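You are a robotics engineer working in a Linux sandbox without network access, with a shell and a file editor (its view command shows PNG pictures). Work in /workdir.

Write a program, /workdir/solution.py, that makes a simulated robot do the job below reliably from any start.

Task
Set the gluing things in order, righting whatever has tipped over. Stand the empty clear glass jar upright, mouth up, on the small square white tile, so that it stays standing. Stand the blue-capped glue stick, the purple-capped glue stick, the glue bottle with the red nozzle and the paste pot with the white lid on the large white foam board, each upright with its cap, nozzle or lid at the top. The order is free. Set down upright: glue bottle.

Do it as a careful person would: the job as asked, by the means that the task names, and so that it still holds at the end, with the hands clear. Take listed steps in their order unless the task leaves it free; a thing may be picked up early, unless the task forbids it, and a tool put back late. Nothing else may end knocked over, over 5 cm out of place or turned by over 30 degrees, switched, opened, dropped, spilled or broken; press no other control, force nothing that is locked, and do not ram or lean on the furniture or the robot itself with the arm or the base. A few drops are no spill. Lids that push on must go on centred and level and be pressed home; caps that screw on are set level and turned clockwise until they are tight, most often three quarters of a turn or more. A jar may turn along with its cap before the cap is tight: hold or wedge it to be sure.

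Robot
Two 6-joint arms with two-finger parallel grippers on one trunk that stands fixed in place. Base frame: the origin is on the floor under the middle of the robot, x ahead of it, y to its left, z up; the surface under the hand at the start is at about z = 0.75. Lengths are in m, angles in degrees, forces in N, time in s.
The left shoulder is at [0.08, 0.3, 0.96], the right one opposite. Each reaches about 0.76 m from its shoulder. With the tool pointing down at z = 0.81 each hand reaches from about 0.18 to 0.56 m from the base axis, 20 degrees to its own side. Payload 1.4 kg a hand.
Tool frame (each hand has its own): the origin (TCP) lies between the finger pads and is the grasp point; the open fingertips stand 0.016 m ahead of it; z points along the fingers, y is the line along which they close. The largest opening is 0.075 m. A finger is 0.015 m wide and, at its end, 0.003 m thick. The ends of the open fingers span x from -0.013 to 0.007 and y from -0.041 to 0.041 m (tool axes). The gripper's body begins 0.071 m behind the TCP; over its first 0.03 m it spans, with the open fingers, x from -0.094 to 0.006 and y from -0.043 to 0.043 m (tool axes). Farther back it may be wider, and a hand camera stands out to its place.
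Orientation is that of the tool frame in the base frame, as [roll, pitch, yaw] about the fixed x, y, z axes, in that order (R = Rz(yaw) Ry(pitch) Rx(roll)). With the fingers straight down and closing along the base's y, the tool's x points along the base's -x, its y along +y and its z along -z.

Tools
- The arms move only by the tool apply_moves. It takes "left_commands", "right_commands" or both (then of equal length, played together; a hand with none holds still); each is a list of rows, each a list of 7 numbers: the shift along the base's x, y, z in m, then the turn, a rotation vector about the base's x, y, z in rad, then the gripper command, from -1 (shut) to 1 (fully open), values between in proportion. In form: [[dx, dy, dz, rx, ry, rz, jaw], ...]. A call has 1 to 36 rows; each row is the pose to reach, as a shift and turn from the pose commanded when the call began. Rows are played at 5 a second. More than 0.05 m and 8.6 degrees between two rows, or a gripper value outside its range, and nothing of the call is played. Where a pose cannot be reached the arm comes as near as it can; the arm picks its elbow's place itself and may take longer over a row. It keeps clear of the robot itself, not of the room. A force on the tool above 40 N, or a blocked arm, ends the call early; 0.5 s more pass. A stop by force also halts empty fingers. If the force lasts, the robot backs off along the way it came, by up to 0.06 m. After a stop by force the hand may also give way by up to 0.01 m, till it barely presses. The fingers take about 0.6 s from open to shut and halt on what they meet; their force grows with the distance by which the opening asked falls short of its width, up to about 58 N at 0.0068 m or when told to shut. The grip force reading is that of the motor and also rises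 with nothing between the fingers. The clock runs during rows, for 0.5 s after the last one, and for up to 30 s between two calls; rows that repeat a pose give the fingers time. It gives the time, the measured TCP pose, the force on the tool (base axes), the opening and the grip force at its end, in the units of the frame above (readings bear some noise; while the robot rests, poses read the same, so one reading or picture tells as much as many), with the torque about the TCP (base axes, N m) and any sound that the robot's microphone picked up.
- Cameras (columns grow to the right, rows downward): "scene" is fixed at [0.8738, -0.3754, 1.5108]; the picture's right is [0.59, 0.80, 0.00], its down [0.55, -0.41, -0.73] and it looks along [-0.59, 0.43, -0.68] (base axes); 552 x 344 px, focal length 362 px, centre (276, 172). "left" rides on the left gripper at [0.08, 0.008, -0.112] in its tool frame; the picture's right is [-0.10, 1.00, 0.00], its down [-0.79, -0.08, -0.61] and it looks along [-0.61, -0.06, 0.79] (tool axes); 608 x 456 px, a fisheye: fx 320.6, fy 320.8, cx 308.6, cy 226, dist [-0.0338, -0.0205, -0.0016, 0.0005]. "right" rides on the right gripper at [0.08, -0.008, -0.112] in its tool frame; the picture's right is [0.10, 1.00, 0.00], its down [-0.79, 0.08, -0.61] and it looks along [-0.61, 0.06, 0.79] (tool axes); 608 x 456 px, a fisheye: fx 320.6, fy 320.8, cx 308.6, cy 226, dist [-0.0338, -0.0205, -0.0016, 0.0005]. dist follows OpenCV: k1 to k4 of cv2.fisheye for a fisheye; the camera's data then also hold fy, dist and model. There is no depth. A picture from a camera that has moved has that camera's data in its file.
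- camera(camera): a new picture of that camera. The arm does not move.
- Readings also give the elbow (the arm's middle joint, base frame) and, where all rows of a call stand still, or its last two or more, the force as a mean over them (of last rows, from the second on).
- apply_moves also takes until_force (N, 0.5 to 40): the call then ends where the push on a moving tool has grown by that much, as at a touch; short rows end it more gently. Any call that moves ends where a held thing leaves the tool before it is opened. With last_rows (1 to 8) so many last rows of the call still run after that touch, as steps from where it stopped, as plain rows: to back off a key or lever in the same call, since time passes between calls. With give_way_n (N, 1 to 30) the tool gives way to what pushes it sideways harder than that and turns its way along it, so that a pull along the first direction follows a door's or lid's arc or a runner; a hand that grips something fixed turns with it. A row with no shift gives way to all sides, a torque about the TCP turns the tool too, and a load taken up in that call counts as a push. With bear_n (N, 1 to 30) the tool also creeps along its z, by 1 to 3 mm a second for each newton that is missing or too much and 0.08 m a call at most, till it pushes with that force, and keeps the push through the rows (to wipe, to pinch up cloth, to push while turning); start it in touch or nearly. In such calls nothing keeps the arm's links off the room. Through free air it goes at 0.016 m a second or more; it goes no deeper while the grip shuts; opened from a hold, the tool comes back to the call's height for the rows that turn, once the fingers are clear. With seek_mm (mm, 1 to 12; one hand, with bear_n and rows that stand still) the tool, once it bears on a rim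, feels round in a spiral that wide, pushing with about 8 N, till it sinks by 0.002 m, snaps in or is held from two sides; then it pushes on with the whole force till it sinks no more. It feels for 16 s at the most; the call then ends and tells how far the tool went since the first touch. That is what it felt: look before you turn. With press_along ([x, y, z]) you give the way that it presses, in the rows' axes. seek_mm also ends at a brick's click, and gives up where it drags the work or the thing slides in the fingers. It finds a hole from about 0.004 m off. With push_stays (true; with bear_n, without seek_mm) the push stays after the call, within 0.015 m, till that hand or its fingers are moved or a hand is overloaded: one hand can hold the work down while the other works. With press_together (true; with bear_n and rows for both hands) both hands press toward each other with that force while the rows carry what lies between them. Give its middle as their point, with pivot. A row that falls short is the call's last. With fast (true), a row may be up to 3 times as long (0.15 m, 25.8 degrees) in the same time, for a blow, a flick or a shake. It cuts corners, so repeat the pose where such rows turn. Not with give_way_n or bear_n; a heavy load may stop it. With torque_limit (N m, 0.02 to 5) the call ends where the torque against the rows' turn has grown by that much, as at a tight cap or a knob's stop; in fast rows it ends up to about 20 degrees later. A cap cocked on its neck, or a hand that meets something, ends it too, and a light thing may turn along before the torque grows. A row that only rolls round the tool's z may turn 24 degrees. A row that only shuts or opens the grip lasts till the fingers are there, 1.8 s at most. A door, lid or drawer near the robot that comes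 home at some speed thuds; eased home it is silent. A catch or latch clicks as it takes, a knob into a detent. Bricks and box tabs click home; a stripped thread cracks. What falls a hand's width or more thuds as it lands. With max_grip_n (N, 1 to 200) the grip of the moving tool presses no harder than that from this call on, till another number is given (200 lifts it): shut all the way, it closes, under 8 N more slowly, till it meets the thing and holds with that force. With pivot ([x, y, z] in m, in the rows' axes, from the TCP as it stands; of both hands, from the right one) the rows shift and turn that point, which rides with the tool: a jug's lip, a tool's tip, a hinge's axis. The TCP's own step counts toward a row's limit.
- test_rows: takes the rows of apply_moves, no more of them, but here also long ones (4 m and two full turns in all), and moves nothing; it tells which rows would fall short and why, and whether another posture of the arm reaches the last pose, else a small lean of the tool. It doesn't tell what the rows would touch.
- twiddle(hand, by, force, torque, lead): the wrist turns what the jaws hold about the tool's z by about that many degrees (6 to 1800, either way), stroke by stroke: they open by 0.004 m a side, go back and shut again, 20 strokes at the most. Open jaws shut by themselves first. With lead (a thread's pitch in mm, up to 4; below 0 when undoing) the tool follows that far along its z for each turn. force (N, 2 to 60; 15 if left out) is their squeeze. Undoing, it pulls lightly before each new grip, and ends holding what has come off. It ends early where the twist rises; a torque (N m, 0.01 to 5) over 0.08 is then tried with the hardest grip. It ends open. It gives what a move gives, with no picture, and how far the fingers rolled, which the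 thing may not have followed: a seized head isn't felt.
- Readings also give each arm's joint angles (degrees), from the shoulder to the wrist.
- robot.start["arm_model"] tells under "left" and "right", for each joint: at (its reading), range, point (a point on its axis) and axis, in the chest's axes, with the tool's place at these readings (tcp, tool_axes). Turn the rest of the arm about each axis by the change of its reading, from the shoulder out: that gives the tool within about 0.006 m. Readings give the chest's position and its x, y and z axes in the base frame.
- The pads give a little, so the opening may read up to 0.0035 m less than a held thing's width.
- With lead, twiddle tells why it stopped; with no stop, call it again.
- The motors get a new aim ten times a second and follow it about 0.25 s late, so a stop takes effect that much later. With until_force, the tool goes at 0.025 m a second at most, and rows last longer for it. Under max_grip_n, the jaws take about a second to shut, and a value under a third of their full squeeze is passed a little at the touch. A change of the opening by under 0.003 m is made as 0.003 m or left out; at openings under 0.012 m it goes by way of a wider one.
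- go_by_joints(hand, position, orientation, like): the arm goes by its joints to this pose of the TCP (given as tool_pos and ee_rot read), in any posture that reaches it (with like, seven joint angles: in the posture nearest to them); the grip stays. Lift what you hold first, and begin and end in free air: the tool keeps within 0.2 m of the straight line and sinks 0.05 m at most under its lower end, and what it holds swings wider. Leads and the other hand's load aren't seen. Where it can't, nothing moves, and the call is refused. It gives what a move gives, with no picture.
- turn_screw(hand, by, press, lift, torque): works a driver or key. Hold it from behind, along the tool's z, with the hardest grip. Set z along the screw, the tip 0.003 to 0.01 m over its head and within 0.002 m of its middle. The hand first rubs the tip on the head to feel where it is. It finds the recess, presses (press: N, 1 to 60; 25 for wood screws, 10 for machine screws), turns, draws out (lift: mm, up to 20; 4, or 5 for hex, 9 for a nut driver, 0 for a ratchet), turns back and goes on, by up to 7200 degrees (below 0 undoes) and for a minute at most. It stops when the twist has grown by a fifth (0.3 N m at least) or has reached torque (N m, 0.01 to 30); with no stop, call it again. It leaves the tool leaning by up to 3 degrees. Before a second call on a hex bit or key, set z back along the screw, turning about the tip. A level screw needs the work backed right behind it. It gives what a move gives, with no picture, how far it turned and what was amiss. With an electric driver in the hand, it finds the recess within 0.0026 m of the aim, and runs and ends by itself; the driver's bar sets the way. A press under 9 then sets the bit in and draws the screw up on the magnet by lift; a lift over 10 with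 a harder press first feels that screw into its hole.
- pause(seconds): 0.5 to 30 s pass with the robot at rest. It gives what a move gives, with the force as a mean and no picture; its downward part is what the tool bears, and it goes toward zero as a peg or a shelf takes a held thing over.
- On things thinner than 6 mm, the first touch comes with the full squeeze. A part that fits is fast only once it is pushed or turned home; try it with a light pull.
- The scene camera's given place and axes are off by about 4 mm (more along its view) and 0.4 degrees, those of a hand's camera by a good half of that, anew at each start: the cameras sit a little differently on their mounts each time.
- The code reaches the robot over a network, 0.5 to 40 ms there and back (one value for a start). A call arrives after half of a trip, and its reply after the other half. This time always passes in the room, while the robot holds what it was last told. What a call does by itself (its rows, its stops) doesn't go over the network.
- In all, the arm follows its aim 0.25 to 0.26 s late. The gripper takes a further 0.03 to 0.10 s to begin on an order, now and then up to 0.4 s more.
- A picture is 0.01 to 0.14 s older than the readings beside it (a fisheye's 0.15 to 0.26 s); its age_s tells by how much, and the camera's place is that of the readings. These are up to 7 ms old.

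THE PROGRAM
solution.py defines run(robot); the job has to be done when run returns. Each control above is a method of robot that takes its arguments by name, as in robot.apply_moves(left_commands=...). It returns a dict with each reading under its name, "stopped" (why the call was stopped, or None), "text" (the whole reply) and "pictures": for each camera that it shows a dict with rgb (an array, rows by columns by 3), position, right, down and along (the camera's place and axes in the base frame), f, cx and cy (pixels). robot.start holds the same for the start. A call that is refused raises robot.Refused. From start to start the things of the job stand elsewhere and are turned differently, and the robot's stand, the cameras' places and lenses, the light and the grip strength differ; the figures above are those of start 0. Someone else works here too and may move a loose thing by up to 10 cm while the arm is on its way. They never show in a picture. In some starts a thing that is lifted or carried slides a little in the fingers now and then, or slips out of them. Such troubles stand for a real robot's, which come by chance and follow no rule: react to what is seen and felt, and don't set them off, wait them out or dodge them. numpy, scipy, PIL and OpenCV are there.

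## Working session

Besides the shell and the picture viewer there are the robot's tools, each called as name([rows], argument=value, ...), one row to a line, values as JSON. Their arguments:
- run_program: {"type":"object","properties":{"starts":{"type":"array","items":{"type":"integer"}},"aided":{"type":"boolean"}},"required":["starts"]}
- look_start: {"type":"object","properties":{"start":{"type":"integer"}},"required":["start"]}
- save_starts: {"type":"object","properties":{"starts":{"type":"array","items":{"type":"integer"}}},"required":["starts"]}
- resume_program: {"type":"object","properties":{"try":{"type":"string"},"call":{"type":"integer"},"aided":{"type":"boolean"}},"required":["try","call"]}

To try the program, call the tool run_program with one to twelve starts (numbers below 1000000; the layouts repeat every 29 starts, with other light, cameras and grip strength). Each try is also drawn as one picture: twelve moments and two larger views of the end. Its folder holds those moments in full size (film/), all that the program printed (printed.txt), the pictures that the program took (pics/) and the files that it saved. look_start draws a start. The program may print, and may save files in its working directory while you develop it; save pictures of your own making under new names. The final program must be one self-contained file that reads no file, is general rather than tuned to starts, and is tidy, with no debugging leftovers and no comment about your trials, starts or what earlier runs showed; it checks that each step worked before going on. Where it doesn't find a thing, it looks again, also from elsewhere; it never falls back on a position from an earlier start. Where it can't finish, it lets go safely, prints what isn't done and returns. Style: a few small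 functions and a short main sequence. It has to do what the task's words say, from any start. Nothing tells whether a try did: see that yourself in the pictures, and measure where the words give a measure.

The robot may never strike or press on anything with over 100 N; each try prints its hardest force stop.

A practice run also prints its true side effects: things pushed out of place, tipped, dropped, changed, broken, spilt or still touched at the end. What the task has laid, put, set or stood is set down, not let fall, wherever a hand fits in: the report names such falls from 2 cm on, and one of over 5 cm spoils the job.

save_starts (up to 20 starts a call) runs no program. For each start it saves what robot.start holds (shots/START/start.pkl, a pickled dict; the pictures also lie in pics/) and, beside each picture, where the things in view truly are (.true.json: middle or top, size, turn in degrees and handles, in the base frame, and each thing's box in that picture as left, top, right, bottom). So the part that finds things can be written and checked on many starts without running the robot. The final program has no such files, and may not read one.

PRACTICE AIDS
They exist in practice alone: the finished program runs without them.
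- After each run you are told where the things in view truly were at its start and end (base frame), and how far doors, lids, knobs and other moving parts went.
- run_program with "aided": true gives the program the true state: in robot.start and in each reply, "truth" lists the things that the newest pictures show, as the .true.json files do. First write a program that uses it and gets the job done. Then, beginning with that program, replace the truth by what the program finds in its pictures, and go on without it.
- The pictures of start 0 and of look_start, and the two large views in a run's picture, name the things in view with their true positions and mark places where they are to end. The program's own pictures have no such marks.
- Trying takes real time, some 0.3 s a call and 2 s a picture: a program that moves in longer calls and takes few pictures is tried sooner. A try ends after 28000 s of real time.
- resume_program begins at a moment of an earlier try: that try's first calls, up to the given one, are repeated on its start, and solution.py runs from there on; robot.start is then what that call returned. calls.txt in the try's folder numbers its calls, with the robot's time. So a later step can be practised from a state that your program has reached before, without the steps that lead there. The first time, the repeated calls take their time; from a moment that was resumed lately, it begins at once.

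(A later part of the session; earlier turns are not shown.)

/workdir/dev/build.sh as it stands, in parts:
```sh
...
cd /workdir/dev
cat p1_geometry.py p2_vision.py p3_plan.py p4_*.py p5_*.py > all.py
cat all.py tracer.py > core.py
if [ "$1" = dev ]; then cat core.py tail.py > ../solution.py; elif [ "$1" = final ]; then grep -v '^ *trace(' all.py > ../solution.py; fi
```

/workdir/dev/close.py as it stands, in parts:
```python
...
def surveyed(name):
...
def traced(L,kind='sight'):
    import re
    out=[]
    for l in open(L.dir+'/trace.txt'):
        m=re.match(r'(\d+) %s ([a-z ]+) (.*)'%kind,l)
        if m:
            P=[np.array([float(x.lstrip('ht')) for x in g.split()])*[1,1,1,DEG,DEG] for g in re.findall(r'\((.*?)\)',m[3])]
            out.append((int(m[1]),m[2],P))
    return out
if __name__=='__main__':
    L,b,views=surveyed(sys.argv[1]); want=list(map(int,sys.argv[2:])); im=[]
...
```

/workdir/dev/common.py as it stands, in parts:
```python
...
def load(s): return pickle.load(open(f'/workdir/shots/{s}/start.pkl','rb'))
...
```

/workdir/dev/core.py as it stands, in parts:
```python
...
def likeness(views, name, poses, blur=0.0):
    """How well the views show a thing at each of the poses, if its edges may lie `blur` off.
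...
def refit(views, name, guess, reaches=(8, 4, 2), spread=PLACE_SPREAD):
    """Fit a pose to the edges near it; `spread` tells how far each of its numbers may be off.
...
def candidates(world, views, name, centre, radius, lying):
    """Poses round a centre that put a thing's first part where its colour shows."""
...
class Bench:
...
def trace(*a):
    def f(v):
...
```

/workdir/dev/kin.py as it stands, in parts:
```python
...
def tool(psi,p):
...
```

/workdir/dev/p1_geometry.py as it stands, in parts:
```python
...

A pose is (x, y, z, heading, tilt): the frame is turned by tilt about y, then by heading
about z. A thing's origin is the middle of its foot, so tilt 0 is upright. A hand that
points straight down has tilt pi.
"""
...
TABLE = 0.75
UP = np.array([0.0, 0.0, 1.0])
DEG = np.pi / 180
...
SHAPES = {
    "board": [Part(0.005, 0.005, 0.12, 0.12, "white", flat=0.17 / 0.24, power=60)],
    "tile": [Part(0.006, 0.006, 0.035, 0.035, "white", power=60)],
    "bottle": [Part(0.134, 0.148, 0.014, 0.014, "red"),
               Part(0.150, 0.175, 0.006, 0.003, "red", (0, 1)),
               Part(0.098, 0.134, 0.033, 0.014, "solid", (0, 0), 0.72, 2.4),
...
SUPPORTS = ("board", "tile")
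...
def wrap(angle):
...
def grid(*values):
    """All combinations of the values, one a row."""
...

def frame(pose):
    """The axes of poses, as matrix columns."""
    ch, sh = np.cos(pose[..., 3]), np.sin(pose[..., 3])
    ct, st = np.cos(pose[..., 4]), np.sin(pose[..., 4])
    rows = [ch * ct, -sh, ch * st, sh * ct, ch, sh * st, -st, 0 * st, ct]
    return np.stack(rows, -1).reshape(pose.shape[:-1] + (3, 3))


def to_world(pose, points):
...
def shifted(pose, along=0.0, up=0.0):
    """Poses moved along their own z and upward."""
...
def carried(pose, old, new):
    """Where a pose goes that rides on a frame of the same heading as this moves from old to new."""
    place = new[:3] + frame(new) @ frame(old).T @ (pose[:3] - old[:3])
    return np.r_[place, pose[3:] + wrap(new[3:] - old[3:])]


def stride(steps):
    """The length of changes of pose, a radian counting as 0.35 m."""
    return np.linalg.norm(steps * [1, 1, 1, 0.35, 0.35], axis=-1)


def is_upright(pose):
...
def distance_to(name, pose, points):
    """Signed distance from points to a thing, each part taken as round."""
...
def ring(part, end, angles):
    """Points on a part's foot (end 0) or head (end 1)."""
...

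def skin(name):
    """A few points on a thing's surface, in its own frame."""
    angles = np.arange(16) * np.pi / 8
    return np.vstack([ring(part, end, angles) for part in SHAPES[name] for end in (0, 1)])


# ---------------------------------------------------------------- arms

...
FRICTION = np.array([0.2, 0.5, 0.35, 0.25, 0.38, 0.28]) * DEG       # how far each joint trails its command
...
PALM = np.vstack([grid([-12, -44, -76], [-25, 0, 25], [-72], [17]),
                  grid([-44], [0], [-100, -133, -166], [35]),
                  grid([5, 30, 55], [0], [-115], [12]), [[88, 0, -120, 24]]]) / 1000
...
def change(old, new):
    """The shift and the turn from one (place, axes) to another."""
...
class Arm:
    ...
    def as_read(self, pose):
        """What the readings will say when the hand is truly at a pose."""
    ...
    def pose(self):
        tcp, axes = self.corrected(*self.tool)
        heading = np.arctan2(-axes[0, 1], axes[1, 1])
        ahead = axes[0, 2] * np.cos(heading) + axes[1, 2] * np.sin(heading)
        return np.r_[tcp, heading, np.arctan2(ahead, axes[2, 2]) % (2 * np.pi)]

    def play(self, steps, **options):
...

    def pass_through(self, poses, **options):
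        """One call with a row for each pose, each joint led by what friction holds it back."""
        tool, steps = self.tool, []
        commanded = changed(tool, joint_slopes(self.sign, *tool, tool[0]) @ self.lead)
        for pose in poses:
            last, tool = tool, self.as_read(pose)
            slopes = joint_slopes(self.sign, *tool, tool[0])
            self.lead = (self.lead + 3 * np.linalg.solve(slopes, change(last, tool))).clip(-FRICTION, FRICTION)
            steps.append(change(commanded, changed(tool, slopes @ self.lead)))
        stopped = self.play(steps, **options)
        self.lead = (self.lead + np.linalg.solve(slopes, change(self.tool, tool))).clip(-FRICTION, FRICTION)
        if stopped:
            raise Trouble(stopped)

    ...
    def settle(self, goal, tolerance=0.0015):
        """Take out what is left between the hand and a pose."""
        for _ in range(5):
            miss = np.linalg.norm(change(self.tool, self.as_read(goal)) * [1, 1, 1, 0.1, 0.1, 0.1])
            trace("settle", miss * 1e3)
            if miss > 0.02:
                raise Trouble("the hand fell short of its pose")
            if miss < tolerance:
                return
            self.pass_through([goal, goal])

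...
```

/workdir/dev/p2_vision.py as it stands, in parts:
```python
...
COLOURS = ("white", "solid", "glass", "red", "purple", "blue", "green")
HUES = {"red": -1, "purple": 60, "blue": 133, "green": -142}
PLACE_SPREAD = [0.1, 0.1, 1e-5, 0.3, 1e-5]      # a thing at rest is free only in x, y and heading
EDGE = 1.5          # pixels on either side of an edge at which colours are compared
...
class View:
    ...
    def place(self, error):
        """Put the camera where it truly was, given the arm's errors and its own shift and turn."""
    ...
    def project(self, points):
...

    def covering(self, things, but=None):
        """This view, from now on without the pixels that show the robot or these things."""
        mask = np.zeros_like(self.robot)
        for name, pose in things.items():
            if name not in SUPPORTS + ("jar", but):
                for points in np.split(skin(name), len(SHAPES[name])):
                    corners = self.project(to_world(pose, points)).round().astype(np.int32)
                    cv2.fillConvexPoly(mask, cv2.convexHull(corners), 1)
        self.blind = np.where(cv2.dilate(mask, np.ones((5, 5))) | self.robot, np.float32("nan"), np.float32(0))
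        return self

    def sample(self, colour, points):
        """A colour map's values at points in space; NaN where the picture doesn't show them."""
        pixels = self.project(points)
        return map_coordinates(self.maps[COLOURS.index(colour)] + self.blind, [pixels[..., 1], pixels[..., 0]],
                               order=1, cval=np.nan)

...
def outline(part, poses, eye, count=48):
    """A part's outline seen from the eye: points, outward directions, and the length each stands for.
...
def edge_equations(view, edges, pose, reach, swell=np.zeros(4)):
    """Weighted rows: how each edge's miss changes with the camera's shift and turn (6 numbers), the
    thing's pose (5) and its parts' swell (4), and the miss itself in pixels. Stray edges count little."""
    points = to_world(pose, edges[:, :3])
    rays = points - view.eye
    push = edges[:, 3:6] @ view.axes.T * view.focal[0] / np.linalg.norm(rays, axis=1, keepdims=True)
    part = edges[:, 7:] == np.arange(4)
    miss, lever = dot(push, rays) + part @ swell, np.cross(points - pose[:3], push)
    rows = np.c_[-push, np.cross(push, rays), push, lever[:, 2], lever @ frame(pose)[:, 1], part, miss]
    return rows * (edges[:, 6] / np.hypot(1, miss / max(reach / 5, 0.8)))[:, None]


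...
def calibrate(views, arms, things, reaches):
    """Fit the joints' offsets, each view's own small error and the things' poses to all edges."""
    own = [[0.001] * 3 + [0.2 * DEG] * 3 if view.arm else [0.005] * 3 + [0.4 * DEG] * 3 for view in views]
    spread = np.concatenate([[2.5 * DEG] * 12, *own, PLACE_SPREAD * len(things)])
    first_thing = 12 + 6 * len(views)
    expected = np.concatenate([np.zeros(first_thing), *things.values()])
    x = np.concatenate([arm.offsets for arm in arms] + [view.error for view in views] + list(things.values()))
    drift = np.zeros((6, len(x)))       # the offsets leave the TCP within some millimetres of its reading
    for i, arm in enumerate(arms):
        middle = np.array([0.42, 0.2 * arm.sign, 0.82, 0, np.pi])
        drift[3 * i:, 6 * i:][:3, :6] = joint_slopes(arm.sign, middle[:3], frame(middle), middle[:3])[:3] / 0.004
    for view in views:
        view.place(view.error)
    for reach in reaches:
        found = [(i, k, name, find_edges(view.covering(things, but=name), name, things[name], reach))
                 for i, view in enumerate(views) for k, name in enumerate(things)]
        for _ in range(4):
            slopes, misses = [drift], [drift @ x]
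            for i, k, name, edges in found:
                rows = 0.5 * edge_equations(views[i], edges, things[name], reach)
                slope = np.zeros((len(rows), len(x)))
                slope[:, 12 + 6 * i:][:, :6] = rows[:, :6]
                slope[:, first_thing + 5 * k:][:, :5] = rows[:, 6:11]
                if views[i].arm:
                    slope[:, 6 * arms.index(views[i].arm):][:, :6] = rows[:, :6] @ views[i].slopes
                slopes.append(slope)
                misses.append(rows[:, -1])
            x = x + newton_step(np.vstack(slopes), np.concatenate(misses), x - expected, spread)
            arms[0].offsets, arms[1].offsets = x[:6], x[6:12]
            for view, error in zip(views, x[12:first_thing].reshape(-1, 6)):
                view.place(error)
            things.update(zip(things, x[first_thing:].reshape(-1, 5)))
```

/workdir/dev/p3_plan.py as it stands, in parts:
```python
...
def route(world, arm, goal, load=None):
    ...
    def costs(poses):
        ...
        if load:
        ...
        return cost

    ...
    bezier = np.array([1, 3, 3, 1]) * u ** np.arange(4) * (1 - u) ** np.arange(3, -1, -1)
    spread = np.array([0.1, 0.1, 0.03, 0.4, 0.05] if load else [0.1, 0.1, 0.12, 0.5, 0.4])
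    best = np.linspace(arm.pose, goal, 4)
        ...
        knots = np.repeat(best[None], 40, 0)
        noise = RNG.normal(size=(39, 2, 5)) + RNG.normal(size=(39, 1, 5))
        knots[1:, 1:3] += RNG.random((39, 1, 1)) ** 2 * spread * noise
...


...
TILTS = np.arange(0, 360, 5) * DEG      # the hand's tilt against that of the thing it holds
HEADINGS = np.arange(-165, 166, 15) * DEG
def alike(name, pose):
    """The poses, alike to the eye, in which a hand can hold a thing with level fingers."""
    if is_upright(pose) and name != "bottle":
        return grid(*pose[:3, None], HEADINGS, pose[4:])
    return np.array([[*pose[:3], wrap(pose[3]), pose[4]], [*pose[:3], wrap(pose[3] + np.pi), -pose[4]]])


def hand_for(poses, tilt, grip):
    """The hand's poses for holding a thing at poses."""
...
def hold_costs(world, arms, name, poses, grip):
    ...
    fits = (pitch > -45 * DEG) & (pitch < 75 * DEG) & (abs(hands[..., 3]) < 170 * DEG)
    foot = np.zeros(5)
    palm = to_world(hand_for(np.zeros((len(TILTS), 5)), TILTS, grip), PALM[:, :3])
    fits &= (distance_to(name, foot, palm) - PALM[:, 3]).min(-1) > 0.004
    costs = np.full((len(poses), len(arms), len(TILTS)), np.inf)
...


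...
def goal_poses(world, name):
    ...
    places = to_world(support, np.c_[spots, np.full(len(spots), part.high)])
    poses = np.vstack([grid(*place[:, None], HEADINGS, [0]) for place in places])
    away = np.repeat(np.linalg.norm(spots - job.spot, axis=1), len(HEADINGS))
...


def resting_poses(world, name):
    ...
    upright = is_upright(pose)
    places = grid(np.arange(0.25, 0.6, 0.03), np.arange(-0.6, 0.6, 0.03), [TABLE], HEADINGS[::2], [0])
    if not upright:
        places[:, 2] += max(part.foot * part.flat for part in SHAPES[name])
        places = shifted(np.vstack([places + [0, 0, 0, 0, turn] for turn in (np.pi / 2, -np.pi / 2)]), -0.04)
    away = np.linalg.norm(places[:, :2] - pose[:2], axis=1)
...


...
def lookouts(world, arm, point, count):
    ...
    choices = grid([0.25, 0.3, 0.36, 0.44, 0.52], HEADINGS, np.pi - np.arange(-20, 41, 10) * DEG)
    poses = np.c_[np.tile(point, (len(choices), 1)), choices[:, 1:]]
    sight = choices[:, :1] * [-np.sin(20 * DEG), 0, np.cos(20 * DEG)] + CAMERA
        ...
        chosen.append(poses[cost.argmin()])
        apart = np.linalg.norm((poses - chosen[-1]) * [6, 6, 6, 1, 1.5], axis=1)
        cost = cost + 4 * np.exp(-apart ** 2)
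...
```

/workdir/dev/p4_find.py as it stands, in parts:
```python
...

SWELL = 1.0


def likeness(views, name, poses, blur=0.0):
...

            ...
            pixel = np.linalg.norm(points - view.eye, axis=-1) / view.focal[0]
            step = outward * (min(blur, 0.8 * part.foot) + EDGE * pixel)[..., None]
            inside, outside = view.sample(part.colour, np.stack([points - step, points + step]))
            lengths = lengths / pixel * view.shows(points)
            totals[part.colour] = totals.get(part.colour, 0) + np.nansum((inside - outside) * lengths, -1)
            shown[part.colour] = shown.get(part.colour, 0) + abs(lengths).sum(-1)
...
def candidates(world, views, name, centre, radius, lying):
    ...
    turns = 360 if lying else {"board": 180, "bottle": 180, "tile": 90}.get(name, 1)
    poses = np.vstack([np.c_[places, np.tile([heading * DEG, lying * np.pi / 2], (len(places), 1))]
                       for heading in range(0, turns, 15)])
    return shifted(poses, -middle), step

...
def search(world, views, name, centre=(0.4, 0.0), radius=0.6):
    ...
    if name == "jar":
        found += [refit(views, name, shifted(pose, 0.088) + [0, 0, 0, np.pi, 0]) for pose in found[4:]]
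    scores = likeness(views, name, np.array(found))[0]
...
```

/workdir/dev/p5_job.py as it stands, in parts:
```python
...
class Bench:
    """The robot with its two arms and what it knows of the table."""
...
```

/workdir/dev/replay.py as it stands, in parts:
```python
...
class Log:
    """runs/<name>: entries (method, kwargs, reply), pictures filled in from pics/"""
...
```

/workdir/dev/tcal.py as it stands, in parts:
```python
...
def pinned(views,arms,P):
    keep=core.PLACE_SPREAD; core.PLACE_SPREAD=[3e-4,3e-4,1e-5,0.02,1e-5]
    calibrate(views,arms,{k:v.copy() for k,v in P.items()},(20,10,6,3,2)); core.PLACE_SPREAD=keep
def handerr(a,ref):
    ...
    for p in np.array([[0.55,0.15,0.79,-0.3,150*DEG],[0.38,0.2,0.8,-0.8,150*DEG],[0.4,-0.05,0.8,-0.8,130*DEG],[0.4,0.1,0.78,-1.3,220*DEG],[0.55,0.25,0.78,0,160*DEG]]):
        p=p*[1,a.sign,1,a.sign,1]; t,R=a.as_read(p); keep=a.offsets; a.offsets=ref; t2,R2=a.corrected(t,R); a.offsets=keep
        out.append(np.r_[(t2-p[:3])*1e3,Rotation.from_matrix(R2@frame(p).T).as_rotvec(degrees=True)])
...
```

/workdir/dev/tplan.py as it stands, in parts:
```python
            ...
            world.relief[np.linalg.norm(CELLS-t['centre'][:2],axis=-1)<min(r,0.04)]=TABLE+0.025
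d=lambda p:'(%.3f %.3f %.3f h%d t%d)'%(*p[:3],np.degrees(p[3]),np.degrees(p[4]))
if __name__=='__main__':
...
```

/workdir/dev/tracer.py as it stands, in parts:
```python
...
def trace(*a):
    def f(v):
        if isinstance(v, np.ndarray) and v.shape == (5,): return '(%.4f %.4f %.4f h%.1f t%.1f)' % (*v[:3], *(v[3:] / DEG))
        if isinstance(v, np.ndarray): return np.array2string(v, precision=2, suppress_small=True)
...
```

```bash
cd /workdir/dev && mkdir -p old && cp p*_*.py old/ && python - <<'EOF'
import re
def sub(path, pairs):
    s=open(path).read()
    for a,b in pairs:
        assert s.count(a)==1,(path,a,s.count(a))
        s=s.replace(a,b)
    open(path,'w').write(s)
sub('p1_geometry.py',[
('''A pose is (x, y, z, heading, tilt): the frame is turned by tilt about y, then by heading
about z. A thing's origin is the middle of its foot, so tilt 0 is upright. A hand that
points straight down has tilt pi.''','''A pose is (x, y, z, heading, tilt, lean): the frame is turned by tilt about y, by lean about x,
then by heading about z. A thing's origin is the middle of its foot, so tilt 0 is upright.
A hand that points straight down has tilt pi.'''),
('''def frame(pose):
    """The axes of poses, as matrix columns."""
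    ch, sh = np.cos(pose[..., 3]), np.sin(pose[..., 3])
    ct, st = np.cos(pose[..., 4]), np.sin(pose[..., 4])
    rows = [ch * ct, -sh, ch * st, sh * ct, ch, sh * st, -st, 0 * st, ct]
    return np.stack(rows, -1).reshape(pose.shape[:-1] + (3, 3))
''','''def poses_at(places, headings=0.0, tilts=0.0, leans=0.0):
    """The poses at each of the places with each combination of the angles."""
    places, angles = np.atleast_2d(places), grid(headings, tilts, leans)
    return np.c_[np.repeat(places, len(angles), 0), np.tile(angles, (len(places), 1))]


def frame(pose):
    """The axes of poses, as matrix columns."""
    angles = np.moveaxis(pose[..., 3:], -1, 0)
    (ch, ct, cl), (sh, st, sl) = np.cos(angles), np.sin(angles)
    rows = [ch * ct - sh * sl * st, -sh * cl, ch * st + sh * sl * ct,
            sh * ct + ch * sl * st, ch * cl, sh * st - ch * sl * ct, -cl * st, sl, cl * ct]
    return np.stack(rows, -1).reshape(pose.shape[:-1] + (3, 3))
'''),
('rides on a frame of the same heading as this moves','rides on a frame of the same heading and lean as this moves'),
('[1, 1, 1, 0.35, 0.35]','[1, 1, 1, 0.35, 0.35, 0.35]'),
('''        heading = np.arctan2(-axes[0, 1], axes[1, 1])
        ahead = axes[0, 2] * np.cos(heading) + axes[1, 2] * np.sin(heading)
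        return np.r_[tcp, heading, np.arctan2(ahead, axes[2, 2]) % (2 * np.pi)]
''','''        heading, lean, tilt = Rotation.from_matrix(axes).as_euler("ZXY")
        return np.r_[tcp, heading, tilt % (2 * np.pi), lean]
'''),
('''    def pass_through(self, poses, **options):
        """One call with a row for each pose, each joint led by what friction holds it back."""''','''    def pass_through(self, poses, eagerness=3.0, **options):
        """One call with a row for each pose, each joint led by what friction holds it back."""'''),
('''            self.lead = (self.lead + 3 * np.linalg.solve(slopes, change(last, tool))).clip(-FRICTION, FRICTION)
''','''            turns = np.linalg.solve(slopes, change(last, tool))
            self.lead = (self.lead + eagerness * turns).clip(-FRICTION, FRICTION)
'''),
('''        for _ in range(5):
            miss = np.linalg.norm(change(self.tool, self.as_read(goal)) * [1, 1, 1, 0.1, 0.1, 0.1])
''','''        for _ in range(5):
            shift, turn = change(self.tool, self.as_read(goal)).reshape(2, 3) @ self.tool[1]
            miss = np.linalg.norm([shift * [0.7, 1, 0.5], turn * 0.06])
'''),
('self.pass_through([goal, goal])','self.pass_through([goal] * 3, eagerness=0.7)'),
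])
sub('p2_vision.py',[
('PLACE_SPREAD = [0.1, 0.1, 1e-5, 0.3, 1e-5]      # a thing at rest','FIXED = 1e-5\nPLACE_SPREAD = [0.1, 0.1, FIXED, 0.3, FIXED, FIXED]     # a thing at rest'),
("thing's pose (5)","thing's pose (6)"),
('''    rows = np.c_[-push, np.cross(push, rays), push, lever[:, 2], lever @ frame(pose)[:, 1], part, miss]
''','''    hinges = np.c_[UP, frame(pose)[:, 1], [np.cos(pose[3]), np.sin(pose[3]), 0]]
    rows = np.c_[-push, np.cross(push, rays), push, lever @ hinges, part, miss]
'''),
('0.82, 0, np.pi])','0.82, 0, np.pi, 0])'),
('slope[:, first_thing + 5 * k:][:, :5] = rows[:, 6:11]','slope[:, first_thing + 6 * k:][:, :6] = rows[:, 6:12]'),
('x[first_thing:].reshape(-1, 5)','x[first_thing:].reshape(-1, 6)'),
])
sub('p3_plan.py',[
('[0.1, 0.1, 0.03, 0.4, 0.05] if load else [0.1, 0.1, 0.12, 0.5, 0.4]','[0.1, 0.1, 0.03, 0.4, 0.05, 0.05] if load else [0.1, 0.1, 0.12, 0.5, 0.4, 0.1]'),
('size=(39, 2, 5)','size=(39, 2, 6)'),('size=(39, 1, 5)','size=(39, 1, 6)'),
('''        return grid(*pose[:3, None], HEADINGS, pose[4:])
    return np.array([[*pose[:3], wrap(pose[3]), pose[4]], [*pose[:3], wrap(pose[3] + np.pi), -pose[4]]])
''','''        return poses_at(pose[:3], HEADINGS)
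    leans = 0.0 if name == "bottle" else np.arange(-40, 41, 5) * DEG
    return np.vstack([poses_at(pose[:3], wrap(pose[3] + half * np.pi), pose[4] * (-1) ** half, leans)
                      for half in (0, 1)])
'''),
('"""The poses, alike to the eye, in which a hand can hold a thing with level fingers."""','"""The poses, alike to the eye, in which a hand of the same heading and lean can hold a thing."""'),
('''    foot = np.zeros(5)
    palm = to_world(hand_for(np.zeros((len(TILTS), 5)), TILTS, grip), PALM[:, :3])
    fits &= (distance_to(name, foot, palm)''','''    palm = to_world(hand_for(np.zeros((len(TILTS), 6)), TILTS, grip), PALM[:, :3])
    fits &= (distance_to(name, np.zeros(6), palm)'''),
('poses = np.vstack([grid(*place[:, None], HEADINGS, [0]) for place in places])','poses = poses_at(places, HEADINGS)'),
('[TABLE], HEADINGS[::2], [0])','TABLE, HEADINGS[::2], 0, 0)'),
('places + [0, 0, 0, 0, turn] for','places + [0, 0, 0, 0, turn, 0] for'),
('poses = np.c_[np.tile(point, (len(choices), 1)), choices[:, 1:]]','poses = np.c_[np.tile(point, (len(choices), 1)), choices[:, 1:], np.zeros(len(choices))]'),
('[6, 6, 6, 1, 1.5]','[6, 6, 6, 1, 1.5, 0]'),
])
s=open('p4_find.py').read()
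s=s.replace('x[:5]','x[:6]').replace('x[5:]','x[6:]').replace('[0, 0, 0, np.pi, 0]','[0, 0, 0, np.pi, 0, 0]')
s=s.replace('''    poses = np.vstack([np.c_[places, np.tile([heading * DEG, lying * np.pi / 2], (len(places), 1))]
                       for heading in range(0, turns, 15)])
    return shifted(poses, -middle), step''','''    return shifted(poses_at(places, np.arange(0, turns, 15) * DEG, lying * np.pi / 2), -middle), step''')
open('p4_find.py','w').write(s)
s=open('lay.py').read()
s=s.replace("    return out\n","    return {k:np.r_[v,0] for k,v in out.items()}\n"); open('lay.py','w').write(s)
s=open('tracer.py').read()
s=s.replace("v.shape == (5,): return '(%.4f %.4f %.4f h%.1f t%.1f)'","v.shape == (6,): return '(%.4f %.4f %.4f h%.1f t%.1f l%.0f)'"); open('tracer.py','w').write(s)
s=open('tplan.py').read()
s=s.replace("h%d t%d)'%(*p[:3],np.degrees(p[3]),np.degrees(p[4]))","h%d t%d l%d)'%(*p[:3],*np.degrees(p[3:]).round())"); open('tplan.py','w').write(s)
s=open('close.py').read()
s=s.replace("P=[np.array([float(x.lstrip('ht')) for x in g.split()])*[1,1,1,DEG,DEG]","P=[np.array([float(x.lstrip('htl')) for x in g.split()]+[0])[:6]*[1,1,1,DEG,DEG,DEG]"); open('close.py','w').write(s)
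s=open('tcal.py').read()
s=s.replace("[3e-4,3e-4,1e-5,0.02,1e-5]","[3e-4,3e-4,1e-5,0.02,1e-5,1e-5]").replace("p=p*[1,a.sign,1,a.sign,1];","p=np.r_[p*[1,a.sign,1,a.sign,1],0];"); open('tcal.py','w').write(s)
EOF
./build.sh && python tplan.py 0 5 && python close.py 010_start0 143 153 160 68 75 84
```

```text
0  jar          9.9 left (0.547 0.225 0.783 h1 t155 l0) p25 -> (0.493 0.020 0.783 h-75 t155 l0) p25 False 4.9s
  jar          3.4 right (0.493 0.020 0.783 h-75 t215 l0) p-35 -> (0.345 0.175 0.806 h75 t125 l0) p54 True 0.0s
5  jar          14.2 left (0.694 0.110 0.786 h-44 t135 l20) p45 -> (0.484 -0.007 0.787 h-75 t135 l0) p45 False 2.5s
  jar          3.1 right (0.493 -0.040 0.783 h-75 t215 l0) p-35 -> (0.554 0.125 0.806 h60 t125 l0) p54 True 0.0s
```

View /workdir/view/c.png

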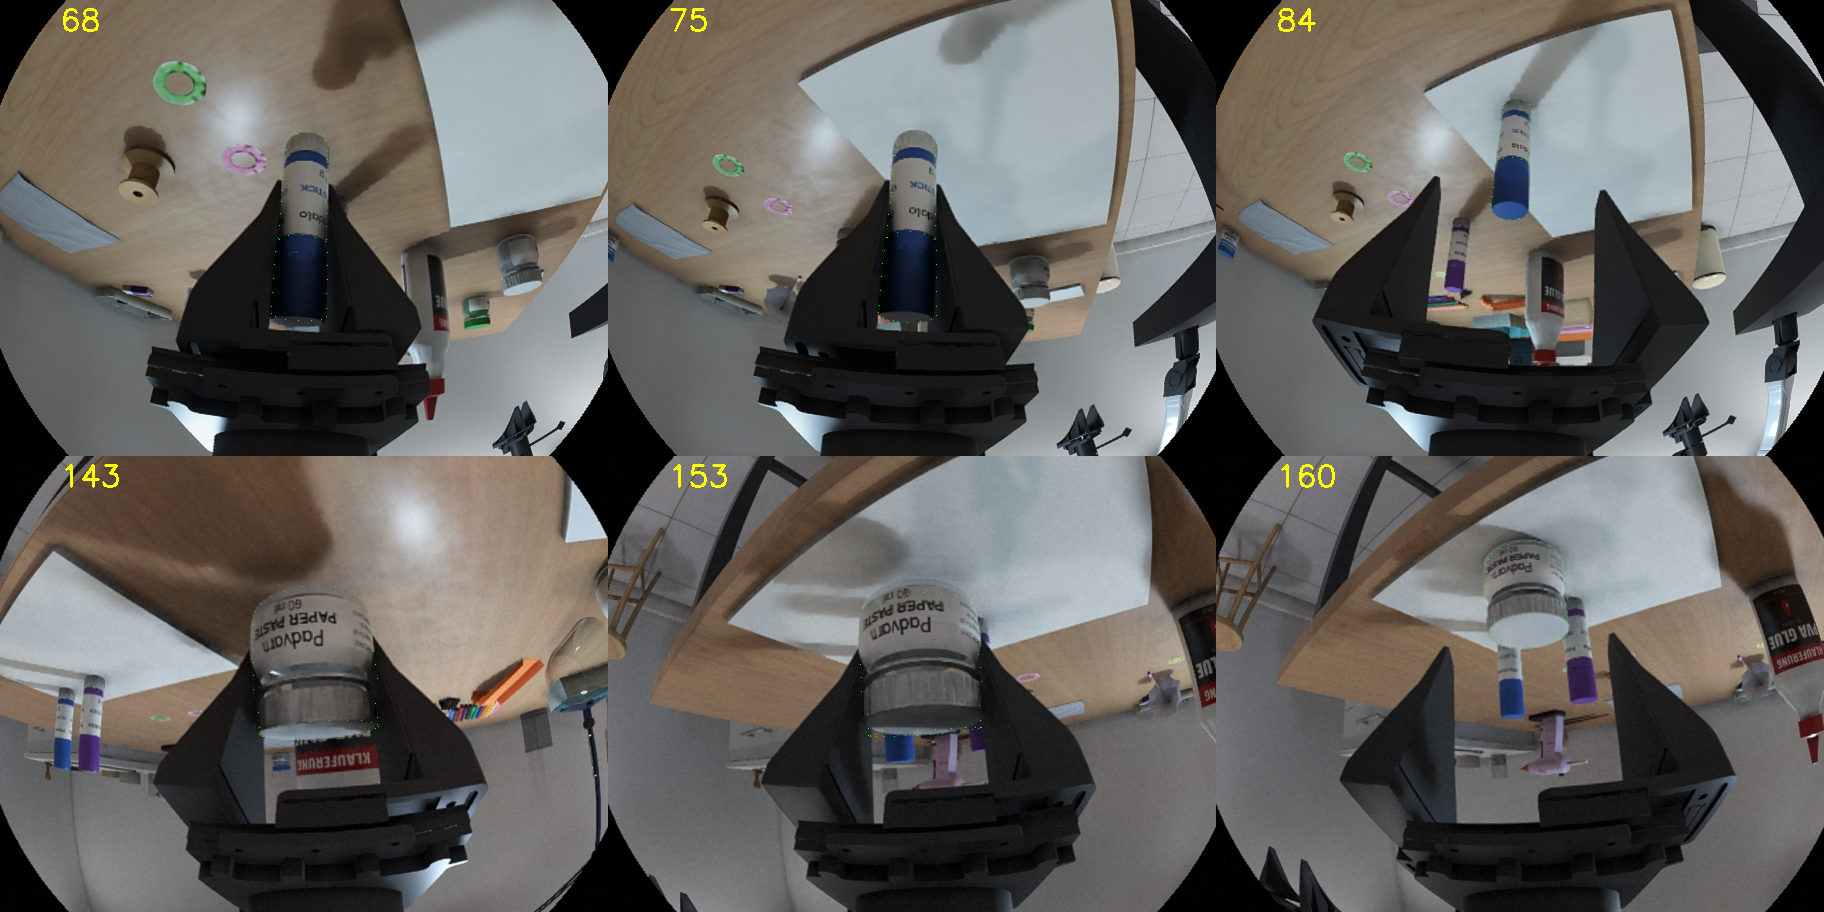

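```bash
cd /workdir/dev && python - <<'EOF'
s=open('p4_find.py').read()
s=s.replace("SWELL = 1.0\n","SWELL = 1.0\nSAT, WIDE = 0.3, 2.5\n")
s=s.replace("(min(blur, 0.8 * part.foot) + EDGE * pixel)","np.minimum(blur + WIDE * pixel, 0.9 * part.foot)")
s=s.replace("np.nansum((inside - outside) * lengths, -1)","np.nansum(((inside - outside) / SAT).clip(-1, 1) * lengths, -1)")
open('p4_find.py','w').write(s)
s=open('p2_vision.py').read()
a=s.index('    def covering'); b=s.index('    def sample')
s=s[:a]+'''    def covering(self, things, but=None):
        """This view, from now on without the pixels that show the robot, these things or the supports' edges."""
        mask = np.zeros_like(self.robot)
        for name, pose in things.items():
            for part in SHAPES[name] if name not in ("jar", but) else ():
                corners = self.project(to_world(pose, skin(part))).round().astype(np.int32)
                if name in SUPPORTS:
                    cv2.polylines(mask, [corners], True, 1, 2)
                else:
                    cv2.fillConvexPoly(mask, cv2.convexHull(corners), 1)
        self.blind = np.where(cv2.dilate(mask, np.ones((5, 5))) | self.robot, np.float32("nan"), np.float32(0))
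        return self

'''+s[b:]
s=s.replace("to_world(pose, skin(part))","to_world(pose, rims(part))")
open('p2_vision.py','w').write(s)
s=open('p1_geometry.py').read()
a=s.index('def skin'); b=s.index('# ---------------------------------------------------------------- arms')
s=s[:a]+'''def rims(part):
    angles = np.linspace(0, 2 * np.pi, 96 if part.power > 9 else 16, endpoint=False)
    return np.vstack([ring(part, end, angles) for end in (0, 1)])


def skin(name):
    """A few points on a thing's surface, in its own frame."""
    return np.vstack([rims(part) for part in SHAPES[name]])


'''+s[b:]
open('p1_geometry.py','w').write(s)
EOF
./build.sh
cat > sets.py <<'EOF'
"""view sets of logged runs with the true poses in the program's frame"""
from close import *
from tcal import pinned
np.set_printoptions(precision=2,suppress=True,linewidth=220)
TN={'jar':'rinsing jar','bottle':'white glue bottle','paste pot':'paste pot','paint pot':'paint pot','tile':'drip tile'}
MID={'jar':0.044,'bottle':0.0875,'paste pot':0.025,'paint pot':0.025,'tile':0.003,'blue stick':0.041,'purple stick':0.041}
def truth_track(L):
    """true poses after each call"""
    cur={k:v.copy() for k,v in L.truth0.items()}; out=[]
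    for m,kw,r in L.log:
        for t in r.get('truth') or []:
            if 'centre' not in t: continue
            c=np.array(t['centre']); n={v:k for k,v in TN.items()}.get(t['name'])
            if t['name']=='glue stick': n=min(('blue stick','purple stick'),key=lambda k:np.linalg.norm(shifted(cur[k],0.041)[:3]-c)+0*0) if not STICK.get(tuple(c)) else STICK[tuple(c)]
            if n is None: continue
            if t['name']=='glue stick':
                others=[np.array(u['centre']) for u in r['truth'] if u['name']=='glue stick' and 'centre' in u and u is not t and np.linalg.norm(np.array(u['centre'])-c)>0.005]
                dist=lambda k,q:np.linalg.norm(shifted(cur[k],0.041)[:3]-q)
                if dist(n,c)>0.002:
                    for o in others:
                        for k,j in (('blue stick','purple stick'),('purple stick','blue stick')):
                            if dist(k,o)<0.003: n=j
            tilt=np.radians(t.get('tilt',0)); p=np.r_[c,np.radians(t['yaw']+(0 if n=='tile' else 90)),0 if tilt<0.15 else tilt,0]
            cur[n]=shifted(p,-MID[n])
        out.append(dict(cur))
    return out
STICK={}
def prepared(run):
    L=Log(run); b=Bench(L); views=L.views(b); f='/tmp/cal_%s.pkl'%run
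    if not os.path.exists(f):
        L2,b2,v2=surveyed(run); pinned(v2[:11],b2.arms,L.truth0)
        pickle.dump(([(a.offsets,a.camera) for a in b2.arms],[v.error for v in v2[:11]]),open(f,'wb'))
    A,E=pickle.load(open(f,'rb'))
    for a,(o,c) in zip(b.arms,A): a.offsets,a.camera=o,c
    for k,v in enumerate(views): v.place(E[k] if k<11 else np.zeros(6) if v.arm else E[0])
    T=truth_track(L); sights={i-0 for i,n,P in traced(L)} if os.path.exists(L.dir+'/trace.txt') else set()
    groups=[views[:11]]; g=[]
    for v in views[11:]+[None]:
        if v is None or v.i in sights or not v.arm:
            if len(g)>2: groups.append(g)
            g=[v] if v is not None and not v.arm else []
        else: g.append(v)
    return L,b,views,T,groups
RUNS=['008_start2','008_start5','008_start9','008_start23','009_start0','009_start2','010_start0','010_start1','010_start3','010_start5']
if __name__=='__main__':
    for run in RUNS:
        L,b,views,T,groups=prepared(run); print(run,[(g[0].i,len(g)) for g in groups])
EOF
sed -i 's/def __init__(self, robot):\n        self.robot, self.world/&/' p5_job.py; time python sets.py
```

```text
008_start2 [(6, 11)]
008_start5 [(6, 11)]
008_start9 [(6, 11)]
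008_start23 [(6, 11)]
009_start0 [(6, 11), (64, 4), (104, 4), (148, 4), (198, 4), (242, 4)]
009_start2 [(6, 11), (65, 4), (114, 4), (163, 4), (215, 4), (263, 4), (307, 4)]
010_start0 [(6, 11), (301, 7), (331, 7), (353, 7)]
010_start1 [(6, 11), (57, 4), (82, 4), (107, 4), (139, 6), (168, 4), (193, 4), (218, 4), (243, 4), (268, 4), (293, 4), (318, 4), (343, 4), (359, 9)]
010_start3 [(6, 11), (56, 4), (81, 4), (106, 4), (131, 4), (156, 4), (181, 4), (206, 4), (231, 4), (256, 4), (281, 4), (306, 4), (331, 4), (347, 9)]
010_start5 [(6, 11), (203, 6), (236, 6), (255, 7), (277, 7)]
real	3m23.868s
user	3m34.634s
sys	0m3.082s
```

```bash
cd /workdir/dev && cat > tscore.py <<'EOF'
from sets import *
PICK={'010_start0':[0,1,2,3],'010_start1':[0,1,4,13],'010_start3':[0,1,13],'010_start5':[0,1,4]}
VAR=[(1,1.5),(0.5,2.5),(0.3,1.5),(0.3,2.5),(0.3,3.5),(0.15,2.5),(0.15,3.5)]
def falses(w,views,name,true):
    out=[]
    for lying in (0,) if name in SUPPORTS else (0,1):
        poses,step=candidates(w,views,name,np.array([0.4,0]),0.6,lying)
        scores=np.concatenate([likeness(views,name,s,0.7*step)[0] for s in np.array_split(poses,len(poses)//2000+1)])
        mid=lambda p:shifted(p,SHAPES[name][0].high)[...,:3]
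        near=np.linalg.norm(mid(poses)-mid(true),axis=-1)<0.02
        rank=(scores>scores[near].max()).sum() if near.any() and lying==(not is_upright(true)) else None
        if rank is not None: out.insert(0,rank)
        if lying==(not is_upright(true)): scores[np.linalg.norm(poses[:,:3]+mid(poses)-true[:3]-mid(true),axis=-1)<0.05]=-9
        for _ in range(3):
            best=poses[scores.argmax()]; p=refit(views,name,best); scores[np.linalg.norm(poses[:,:3]-best[:3],axis=1)<0.03]=-9
            if np.linalg.norm(mid(p)-mid(true))>0.015: out.append(p)
    return out
R=[]
for run in sys.argv[2:]:
    L,b,views,T,groups=prepared(run); w=b.world
    for gi in PICK.get(run,[0]):
        g=groups[gi]; P=T[g[-1].i]; w.things=dict(P)
        for name in ('bottle','blue stick','purple stick','tile','paste pot','paint pot','jar'):
            V=[v.covering(P,but=name) for v in g]; true=refit(V,name,P[name],(6,3,2)); F=falses(w,V,name,true)
            rank=F.pop(0) if F and np.isscalar(F[0]) else -1
            extra=[refit(V,name,shifted(true,0.088)+[0,0,0,np.pi,0,0] if not is_upright(true) else shifted(true,0.088)+[0,0,0,0,np.pi,0])] if name=='jar' else []
            S=[]
            for core.SAT,core.WIDE in VAR:
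                sc,sh=likeness(V,name,np.array([true]+extra+F)); S.append(sc)
            core.SAT,core.WIDE=0.3,2.5
            R.append(dict(run=run,g=g[0].i,name=name,S=np.array(S),shown=sh,rank=rank,err=true-P[name],F=F,true=true))
pickle.dump(R,open('/tmp/score%s.pkl'%sys.argv[1],'wb'))
EOF
export OMP_NUM_THREADS=1 OPENBLAS_NUM_THREADS=1
(python tscore.py a 008_start2 008_start5 008_start9 010_start0 010_start5 > /tmp/a.txt 2>&1 &) ; time python tscore.py b 008_start23 009_start0 009_start2 010_start1 010_start3; sleep 20; cat /tmp/a.txt; ls /tmp/score*
```

```text
/tmp/scorea.pkl
/tmp/scoreb.pkl
real	1m55.885s
user	1m53.484s
sys	0m1.306s
```

```bash
cd /workdir/dev && cat > rscore.py <<'EOF'
import pickle,numpy as np
np.set_printoptions(precision=2,suppress=True,linewidth=220)
R=pickle.load(open('/tmp/scorea.pkl','rb'))+pickle.load(open('/tmp/scoreb.pkl','rb'))
for name in ('bottle','blue stick','purple stick','tile','paste pot','paint pot','jar'):
    Q=[r for r in R if r['name']==name]; k=2 if name=='jar' else 1
    t=np.array([r['S'][:,0] for r in Q]); f=np.array([r['S'][:,k:].max(1) if r['S'].shape[1]>k else 0*r['S'][:,0] for r in Q])
    print(name,'ranks',[r['rank'] for r in Q]); print('  true min',t.min(0),'med',np.median(t,0)); print('  false max',f.max(0),'min margin',(t-f).min(0))
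    if name in('paste pot','jar'):
        for r,a,b in zip(Q,t,f): print('     ',r['run'],r['g'],a[[0,3,5]],b[[0,3,5]],'flip',r['S'][[0,3,5],1] if k==2 else '',r['err'][:2]*1e3)
EOF
python rscore.py
```

```text
bottle ranks [np.int64(0), np.int64(0), np.int64(0), np.int64(0), np.int64(0), np.int64(0), np.int64(0), np.int64(0), np.int64(0), np.int64(0), np.int64(0), np.int64(0), np.int64(0), np.int64(0), np.int64(0), np.int64(0), np.int64(0), np.int64(0), np.int64(0), np.int64(0)]
  true min [0.19 0.35 0.34 0.41 0.45 0.44 0.49] med [0.46 0.69 0.68 0.73 0.73 0.76 0.75]
  false max [0.26 0.34 0.34 0.39 0.43 0.44 0.49] min margin [0.05 0.11 0.11 0.15 0.12 0.13 0.08]
blue stick ranks [np.int64(0), np.int64(0), np.int64(0), np.int64(0), np.int64(0), np.int64(0), np.int64(0), np.int64(0), np.int64(0), np.int64(0), np.int64(0), np.int64(0), np.int64(0), np.int64(0), np.int64(0), np.int64(0), np.int64(0), np.int64(0), np.int64(0), np.int64(0)]
  true min [0.21 0.53 0.45 0.54 0.58 0.56 0.59] med [0.34 0.68 0.62 0.75 0.77 0.8  0.8 ]
  false max [0.26 0.46 0.45 0.45 0.51 0.47 0.59] min margin [0.08 0.07 0.05 0.09 0.07 0.09 0.05]
purple stick ranks [np.int64(0), np.int64(0), np.int64(0), np.int64(0), np.int64(0), np.int64(0), np.int64(0), np.int64(0), np.int64(0), np.int64(0), np.int64(0), np.int64(0), np.int64(0), np.int64(0), np.int64(0), np.int64(0), np.int64(0), np.int64(0), np.int64(0), np.int64(0)]
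  true min [0.23 0.34 0.33 0.37 0.3  0.38 0.3 ] med [0.37 0.64 0.61 0.7  0.72 0.73 0.74]
  false max [0.29 0.48 0.46 0.54 0.58 0.57 0.61] min margin [-0.04 -0.08 -0.11 -0.09 -0.14 -0.09 -0.17]
tile ranks [np.int64(0), np.int64(0), np.int64(0), np.int64(0), np.int64(0), np.int64(0), np.int64(0), np.int64(0), np.int64(0), np.int64(0), np.int64(0), np.int64(0), np.int64(0), np.int64(0), np.int64(0), np.int64(0), np.int64(0), np.int64(0), np.int64(0), np.int64(0)]
  true min [0.28 0.65 0.59 0.7  0.73 0.72 0.73] med [0.61 0.89 0.91 0.91 0.9  0.92 0.91]
  false max [0.37 0.62 0.58 0.68 0.72 0.75 0.76] min margin [0.03 0.1  0.17 0.1  0.08 0.07 0.06]
paste pot ranks [np.int64(0), np.int64(0), np.int64(0), np.int64(0), np.int64(8), np.int64(0), np.int64(1), np.int64(0), -1, np.int64(0), np.int64(0), np.int64(0), np.int64(0), np.int64(0), np.int64(0), np.int64(0), np.int64(0), np.int64(0), np.int64(0), np.int64(0)]
  true min [ 0.    0.    0.   -0.    0.01  0.01  0.02] med [0.44 0.74 0.77 0.8  0.81 0.82 0.82]
  false max [0.36 0.58 0.57 0.58 0.53 0.58 0.56] min margin [-0.06 -0.14 -0.16 -0.2  -0.2  -0.22 -0.22]
      008_start2 6 [0.53 0.85 0.85] [0.13 0.31 0.36] flip  [ 0.   -0.79]
      008_start5 6 [0.54 0.93 0.94] [0.08 0.25 0.36] flip  [-0.17  0.25]
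      008_start9 6 [0.58 0.89 0.89] [0.13 0.39 0.42] flip  [-0.05 -0.19]
      010_start0 6 [0.62 0.91 0.92] [0.12 0.36 0.41] flip  [-0.02  0.18]
      010_start0 301 [0.18 0.48 0.5 ] [0.17 0.38 0.43] flip  [-0.27 -0.32]
      010_start0 331 [0.17 0.42 0.46] [0.23 0.51 0.55] flip  [-1.14 -1.83]
      010_start0 353 [0.19 0.41 0.42] [0.19 0.38 0.42] flip  [-0.31 -2.29]
      010_start5 6 [0.53 0.92 0.93] [0.08 0.26 0.37] flip  [-0.22  0.23]
      010_start5 203 [ 0.   -0.    0.01] [0.05 0.2  0.24] flip  [-9.58  1.37]
      010_start5 277 [0.16 0.42 0.48] [0.1  0.28 0.33] flip  [-1.27 -1.55]
      008_start23 6 [0.49 0.87 0.9 ] [0.16 0.37 0.38] flip  [-0.33  0.1 ]
      009_start0 6 [0.61 0.92 0.93] [0.14 0.36 0.39] flip  [0.   0.17]
      009_start2 6 [0.53 0.85 0.86] [0.13 0.32 0.36] flip  [ 0.09 -0.76]
      010_start1 6 [0.37 0.84 0.88] [0.18 0.47 0.53] flip  [-0.4  -0.49]
      010_start1 57 [0.39 0.77 0.79] [0.1  0.23 0.26] flip  [-1.66 -3.03]
      010_start1 139 [0.22 0.6  0.66] [0.12 0.35 0.41] flip  [-1.31 -2.37]
      010_start1 359 [0.17 0.52 0.61] [0.13 0.34 0.37] flip  [0.26 2.16]
      010_start3 6 [0.57 0.86 0.88] [0.16 0.37 0.42] flip  [0.09 0.38]
      010_start3 56 [0.49 0.77 0.77] [0.36 0.58 0.58] flip  [ 1.32 -0.13]
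      010_start3 347 [0.3  0.63 0.66] [0.18 0.44 0.48] flip  [1.29 2.74]
paint pot ranks [np.int64(0), np.int64(0), np.int64(0), np.int64(0), np.int64(0), np.int64(0), np.int64(0), np.int64(0), np.int64(0), np.int64(0), np.int64(0), np.int64(0), np.int64(0), np.int64(0), np.int64(0), np.int64(0), np.int64(0), np.int64(0), np.int64(0), np.int64(0)]
  true min [0.29 0.56 0.5  0.61 0.67 0.63 0.7 ] med [0.54 0.77 0.74 0.8  0.83 0.82 0.83]
  false max [0.42 0.59 0.59 0.62 0.7  0.65 0.73] min margin [ 0.03  0.02  0.04  0.   -0.01 -0.01 -0.02]
jar ranks [np.int64(0), np.int64(0), np.int64(0), np.int64(0), np.int64(0), np.int64(0), np.int64(0), np.int64(0), np.int64(2), np.int64(4), np.int64(0), np.int64(0), np.int64(0), np.int64(0), np.int64(0), np.int64(1), np.int64(0), np.int64(0), np.int64(0), np.int64(0)]
  true min [0.2  0.42 0.42 0.45 0.44 0.46 0.45] med [0.35 0.59 0.62 0.64 0.64 0.66 0.68]
  false max [0.35 0.59 0.57 0.63 0.68 0.66 0.71] min margin [-0.06 -0.11 -0.13 -0.13 -0.1  -0.12 -0.09]
      008_start2 6 [0.44 0.72 0.74] [0.3  0.52 0.55] flip [0.35 0.58 0.58] [-0.4   0.95]
      008_start5 6 [0.36 0.58 0.58] [0.3  0.49 0.5 ] flip [0.32 0.52 0.52] [ 0.4  -1.03]
      008_start9 6 [0.34 0.71 0.72] [0.26 0.56 0.58] flip [0.28 0.6  0.6 ] [-0.22  2.13]
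      010_start0 6 [0.49 0.79 0.79] [0.24 0.47 0.51] flip [0.36 0.56 0.56] [0.4 0.6]
      010_start0 301 [0.24 0.47 0.49] [0.07 0.24 0.32] flip [0.21 0.5  0.53] [-1.75 -0.48]
      010_start0 331 [0.29 0.67 0.69] [0.08 0.33 0.47] flip [0.19 0.53 0.56] [ 1.55 -0.49]
      010_start0 353 [0.28 0.6  0.62] [0.11 0.26 0.41] flip [0.17 0.41 0.42] [1.03 0.84]
      010_start5 6 [0.38 0.61 0.61] [0.31 0.5  0.52] flip [0.31 0.54 0.56] [-0.04 -1.01]
      010_start5 203 [0.3  0.51 0.51] [0.31 0.55 0.54] flip [0.31 0.55 0.54] [ 0.91 -0.41]
      010_start5 277 [0.27 0.45 0.46] [0.34 0.57 0.58] flip [0.34 0.56 0.56] [-2.91 -1.99]
      008_start23 6 [0.43 0.77 0.77] [0.25 0.45 0.46] flip [0.31 0.5  0.5 ] [-0.06  0.56]
      009_start0 6 [0.49 0.78 0.79] [0.25 0.48 0.53] flip [0.36 0.57 0.58] [0.18 0.56]
      009_start2 6 [0.44 0.71 0.72] [0.31 0.54 0.56] flip [0.36 0.58 0.58] [-0.39  1.33]
      010_start1 6 [0.27 0.6  0.62] [0.22 0.46 0.48] flip [0.22 0.48 0.5 ] [0.05 2.11]
      010_start1 57 [0.27 0.62 0.62] [0.14 0.45 0.48] flip [0.25 0.57 0.59] [-0.3  -0.16]
      010_start1 139 [0.24 0.6  0.63] [0.2  0.51 0.55] flip [0.17 0.5  0.54] [-0.16 -0.67]
      010_start1 359 [0.2  0.57 0.62] [0.11 0.36 0.44] flip [0.16 0.55 0.6 ] [ 0.03 -1.11]
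      010_start3 6 [0.44 0.79 0.8 ] [0.35 0.63 0.66] flip [0.37 0.65 0.67] [0.96 0.03]
      010_start3 56 [0.46 0.72 0.73] [0.31 0.48 0.49] flip [0.46 0.77 0.76] [ 0.13 -0.65]
      010_start3 347 [0.38 0.69 0.71] [0.2  0.39 0.42] flip [0.28 0.54 0.55] [1.59 0.75]
```

```bash
cd /workdir/dev && cat > vcase.py <<'EOF'
"""vcase.py RUN group_i name : crops of the views round the true pose (green) and best false (red)"""
from sets import *
def crops(V,name,P,size=110,zoom=2.0,raw=True):
    out=[]
    for v in V:
        c=v.project(shifted(P[0],MID[name])[:3]); 
        if not(0<c[0]<v.rgb.shape[1] and 0<c[1]<v.rgb.shape[0]): continue
        s=int(max(25,0.085*v.focal[0]/np.linalg.norm(P[0][:3]-v.eye))); z=size/s
        M=np.array([[z,0,size-z*c[0]],[0,z,size-z*c[1]]]); im=cv2.warpAffine(v.rgb[:,:,::-1].copy(),M,(2*size,2*size),flags=cv2.INTER_CUBIC)
        m=v.maps[COLOURS.index(SHAPES[name][0].colour)]+v.blind; g=cv2.warpAffine(np.nan_to_num(m*100+100,nan=0).clip(0,255).astype(np.uint8),M,(2*size,2*size)); g=np.dstack([g]*3).copy()
        for p,col in zip(P,((0,255,0),(0,0,255))):
            for part in SHAPES[name]:
                pts,_,Ln=outline(part,p[None],v.eye)
                for q in v.project(pts[0][Ln[0]!=0])@M[:,:2].T+M[:,2]:
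                    if abs(q).max()<2000: cv2.circle(g,tuple(q.round().astype(int).tolist()),1,col,-1)
        out.append(np.vstack([im,g]))
    return out
def rowsheet(rows,path):
    n=max(map(len,rows)); rows=[np.hstack(r+[0*r[0]]*(n-len(r))) for r in rows if r]; cv2.imwrite('/workdir/view/'+path,np.vstack(rows))
if __name__=='__main__':
    R=pickle.load(open('/tmp/scorea.pkl','rb'))+pickle.load(open('/tmp/scoreb.pkl','rb')); rows=[]
    for a in sys.argv[1:]:
        run,gi,name=a.split(','); r=[r for r in R if (r['run'],r['g'],r['name'])==(run,int(gi),name)][0]
        L,b,views,T,groups=prepared(run); g=[g for g in groups if g[0].i==int(gi)][0]; V=[v.covering(T[g[-1].i],but=name) for v in g]
        k=2 if name=='jar' else 1; F=r['F'][r['S'][3,k:].argmax()]; print(d(r['true']),d(F),r['S'][3],r['shown'].round())
        rows.append(crops(V,name,[r['true'],F])[:8])
    rowsheet(rows,'c.png')
EOF
python - <<'EOF'
import pickle
R=pickle.load(open('/tmp/scorea.pkl','rb'))+pickle.load(open('/tmp/scoreb.pkl','rb'))
for r in R:
    if r['name'] not in('jar','paste pot') and r['S'][3,0]-r['S'][3,1:].max()<0.15: print(r['run'],r['g'],r['name'],r['S'][3].round(2),r['shown'].round(),(r['F'][r['S'][3,1:].argmax()]-r['true']).round(3))
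EOF
python vcase.py 010_start3,56,jar 010_start5,277,jar 010_start0,301,jar
```

```text
(0.497 0.181 0.783 h1 t91 l0) (0.549 0.178 0.783 h175 t90 l0) [0.72 0.77 0.31 0.31 0.34 0.48 0.41 0.33] [405. 369. 248. 299. 340. 238. 195. 290.]
(0.670 -0.048 0.783 h72 t90 l0) (0.695 0.037 0.783 h255 t90 l0) [0.45 0.56 0.16 0.32 0.16 0.17 0.57 0.13] [1077. 1075.  330. 1093.  616.  158. 1075.  230.]
(0.341 0.171 0.756 h71 t0 l0) (0.331 0.229 0.783 h344 t90 l0) [0.47 0.5  0.21 0.16 0.18 0.19 0.24 0.19] [908. 971. 464. 954. 341. 464. 788. 950.]Traceback (most recent call last):
  File "<stdin>", line 4, in <module>
    return umr_maximum(a, axis, None, out, keepdims, initial, where)
ValueError: zero-size array to reduction operation maximum which has no identity
```

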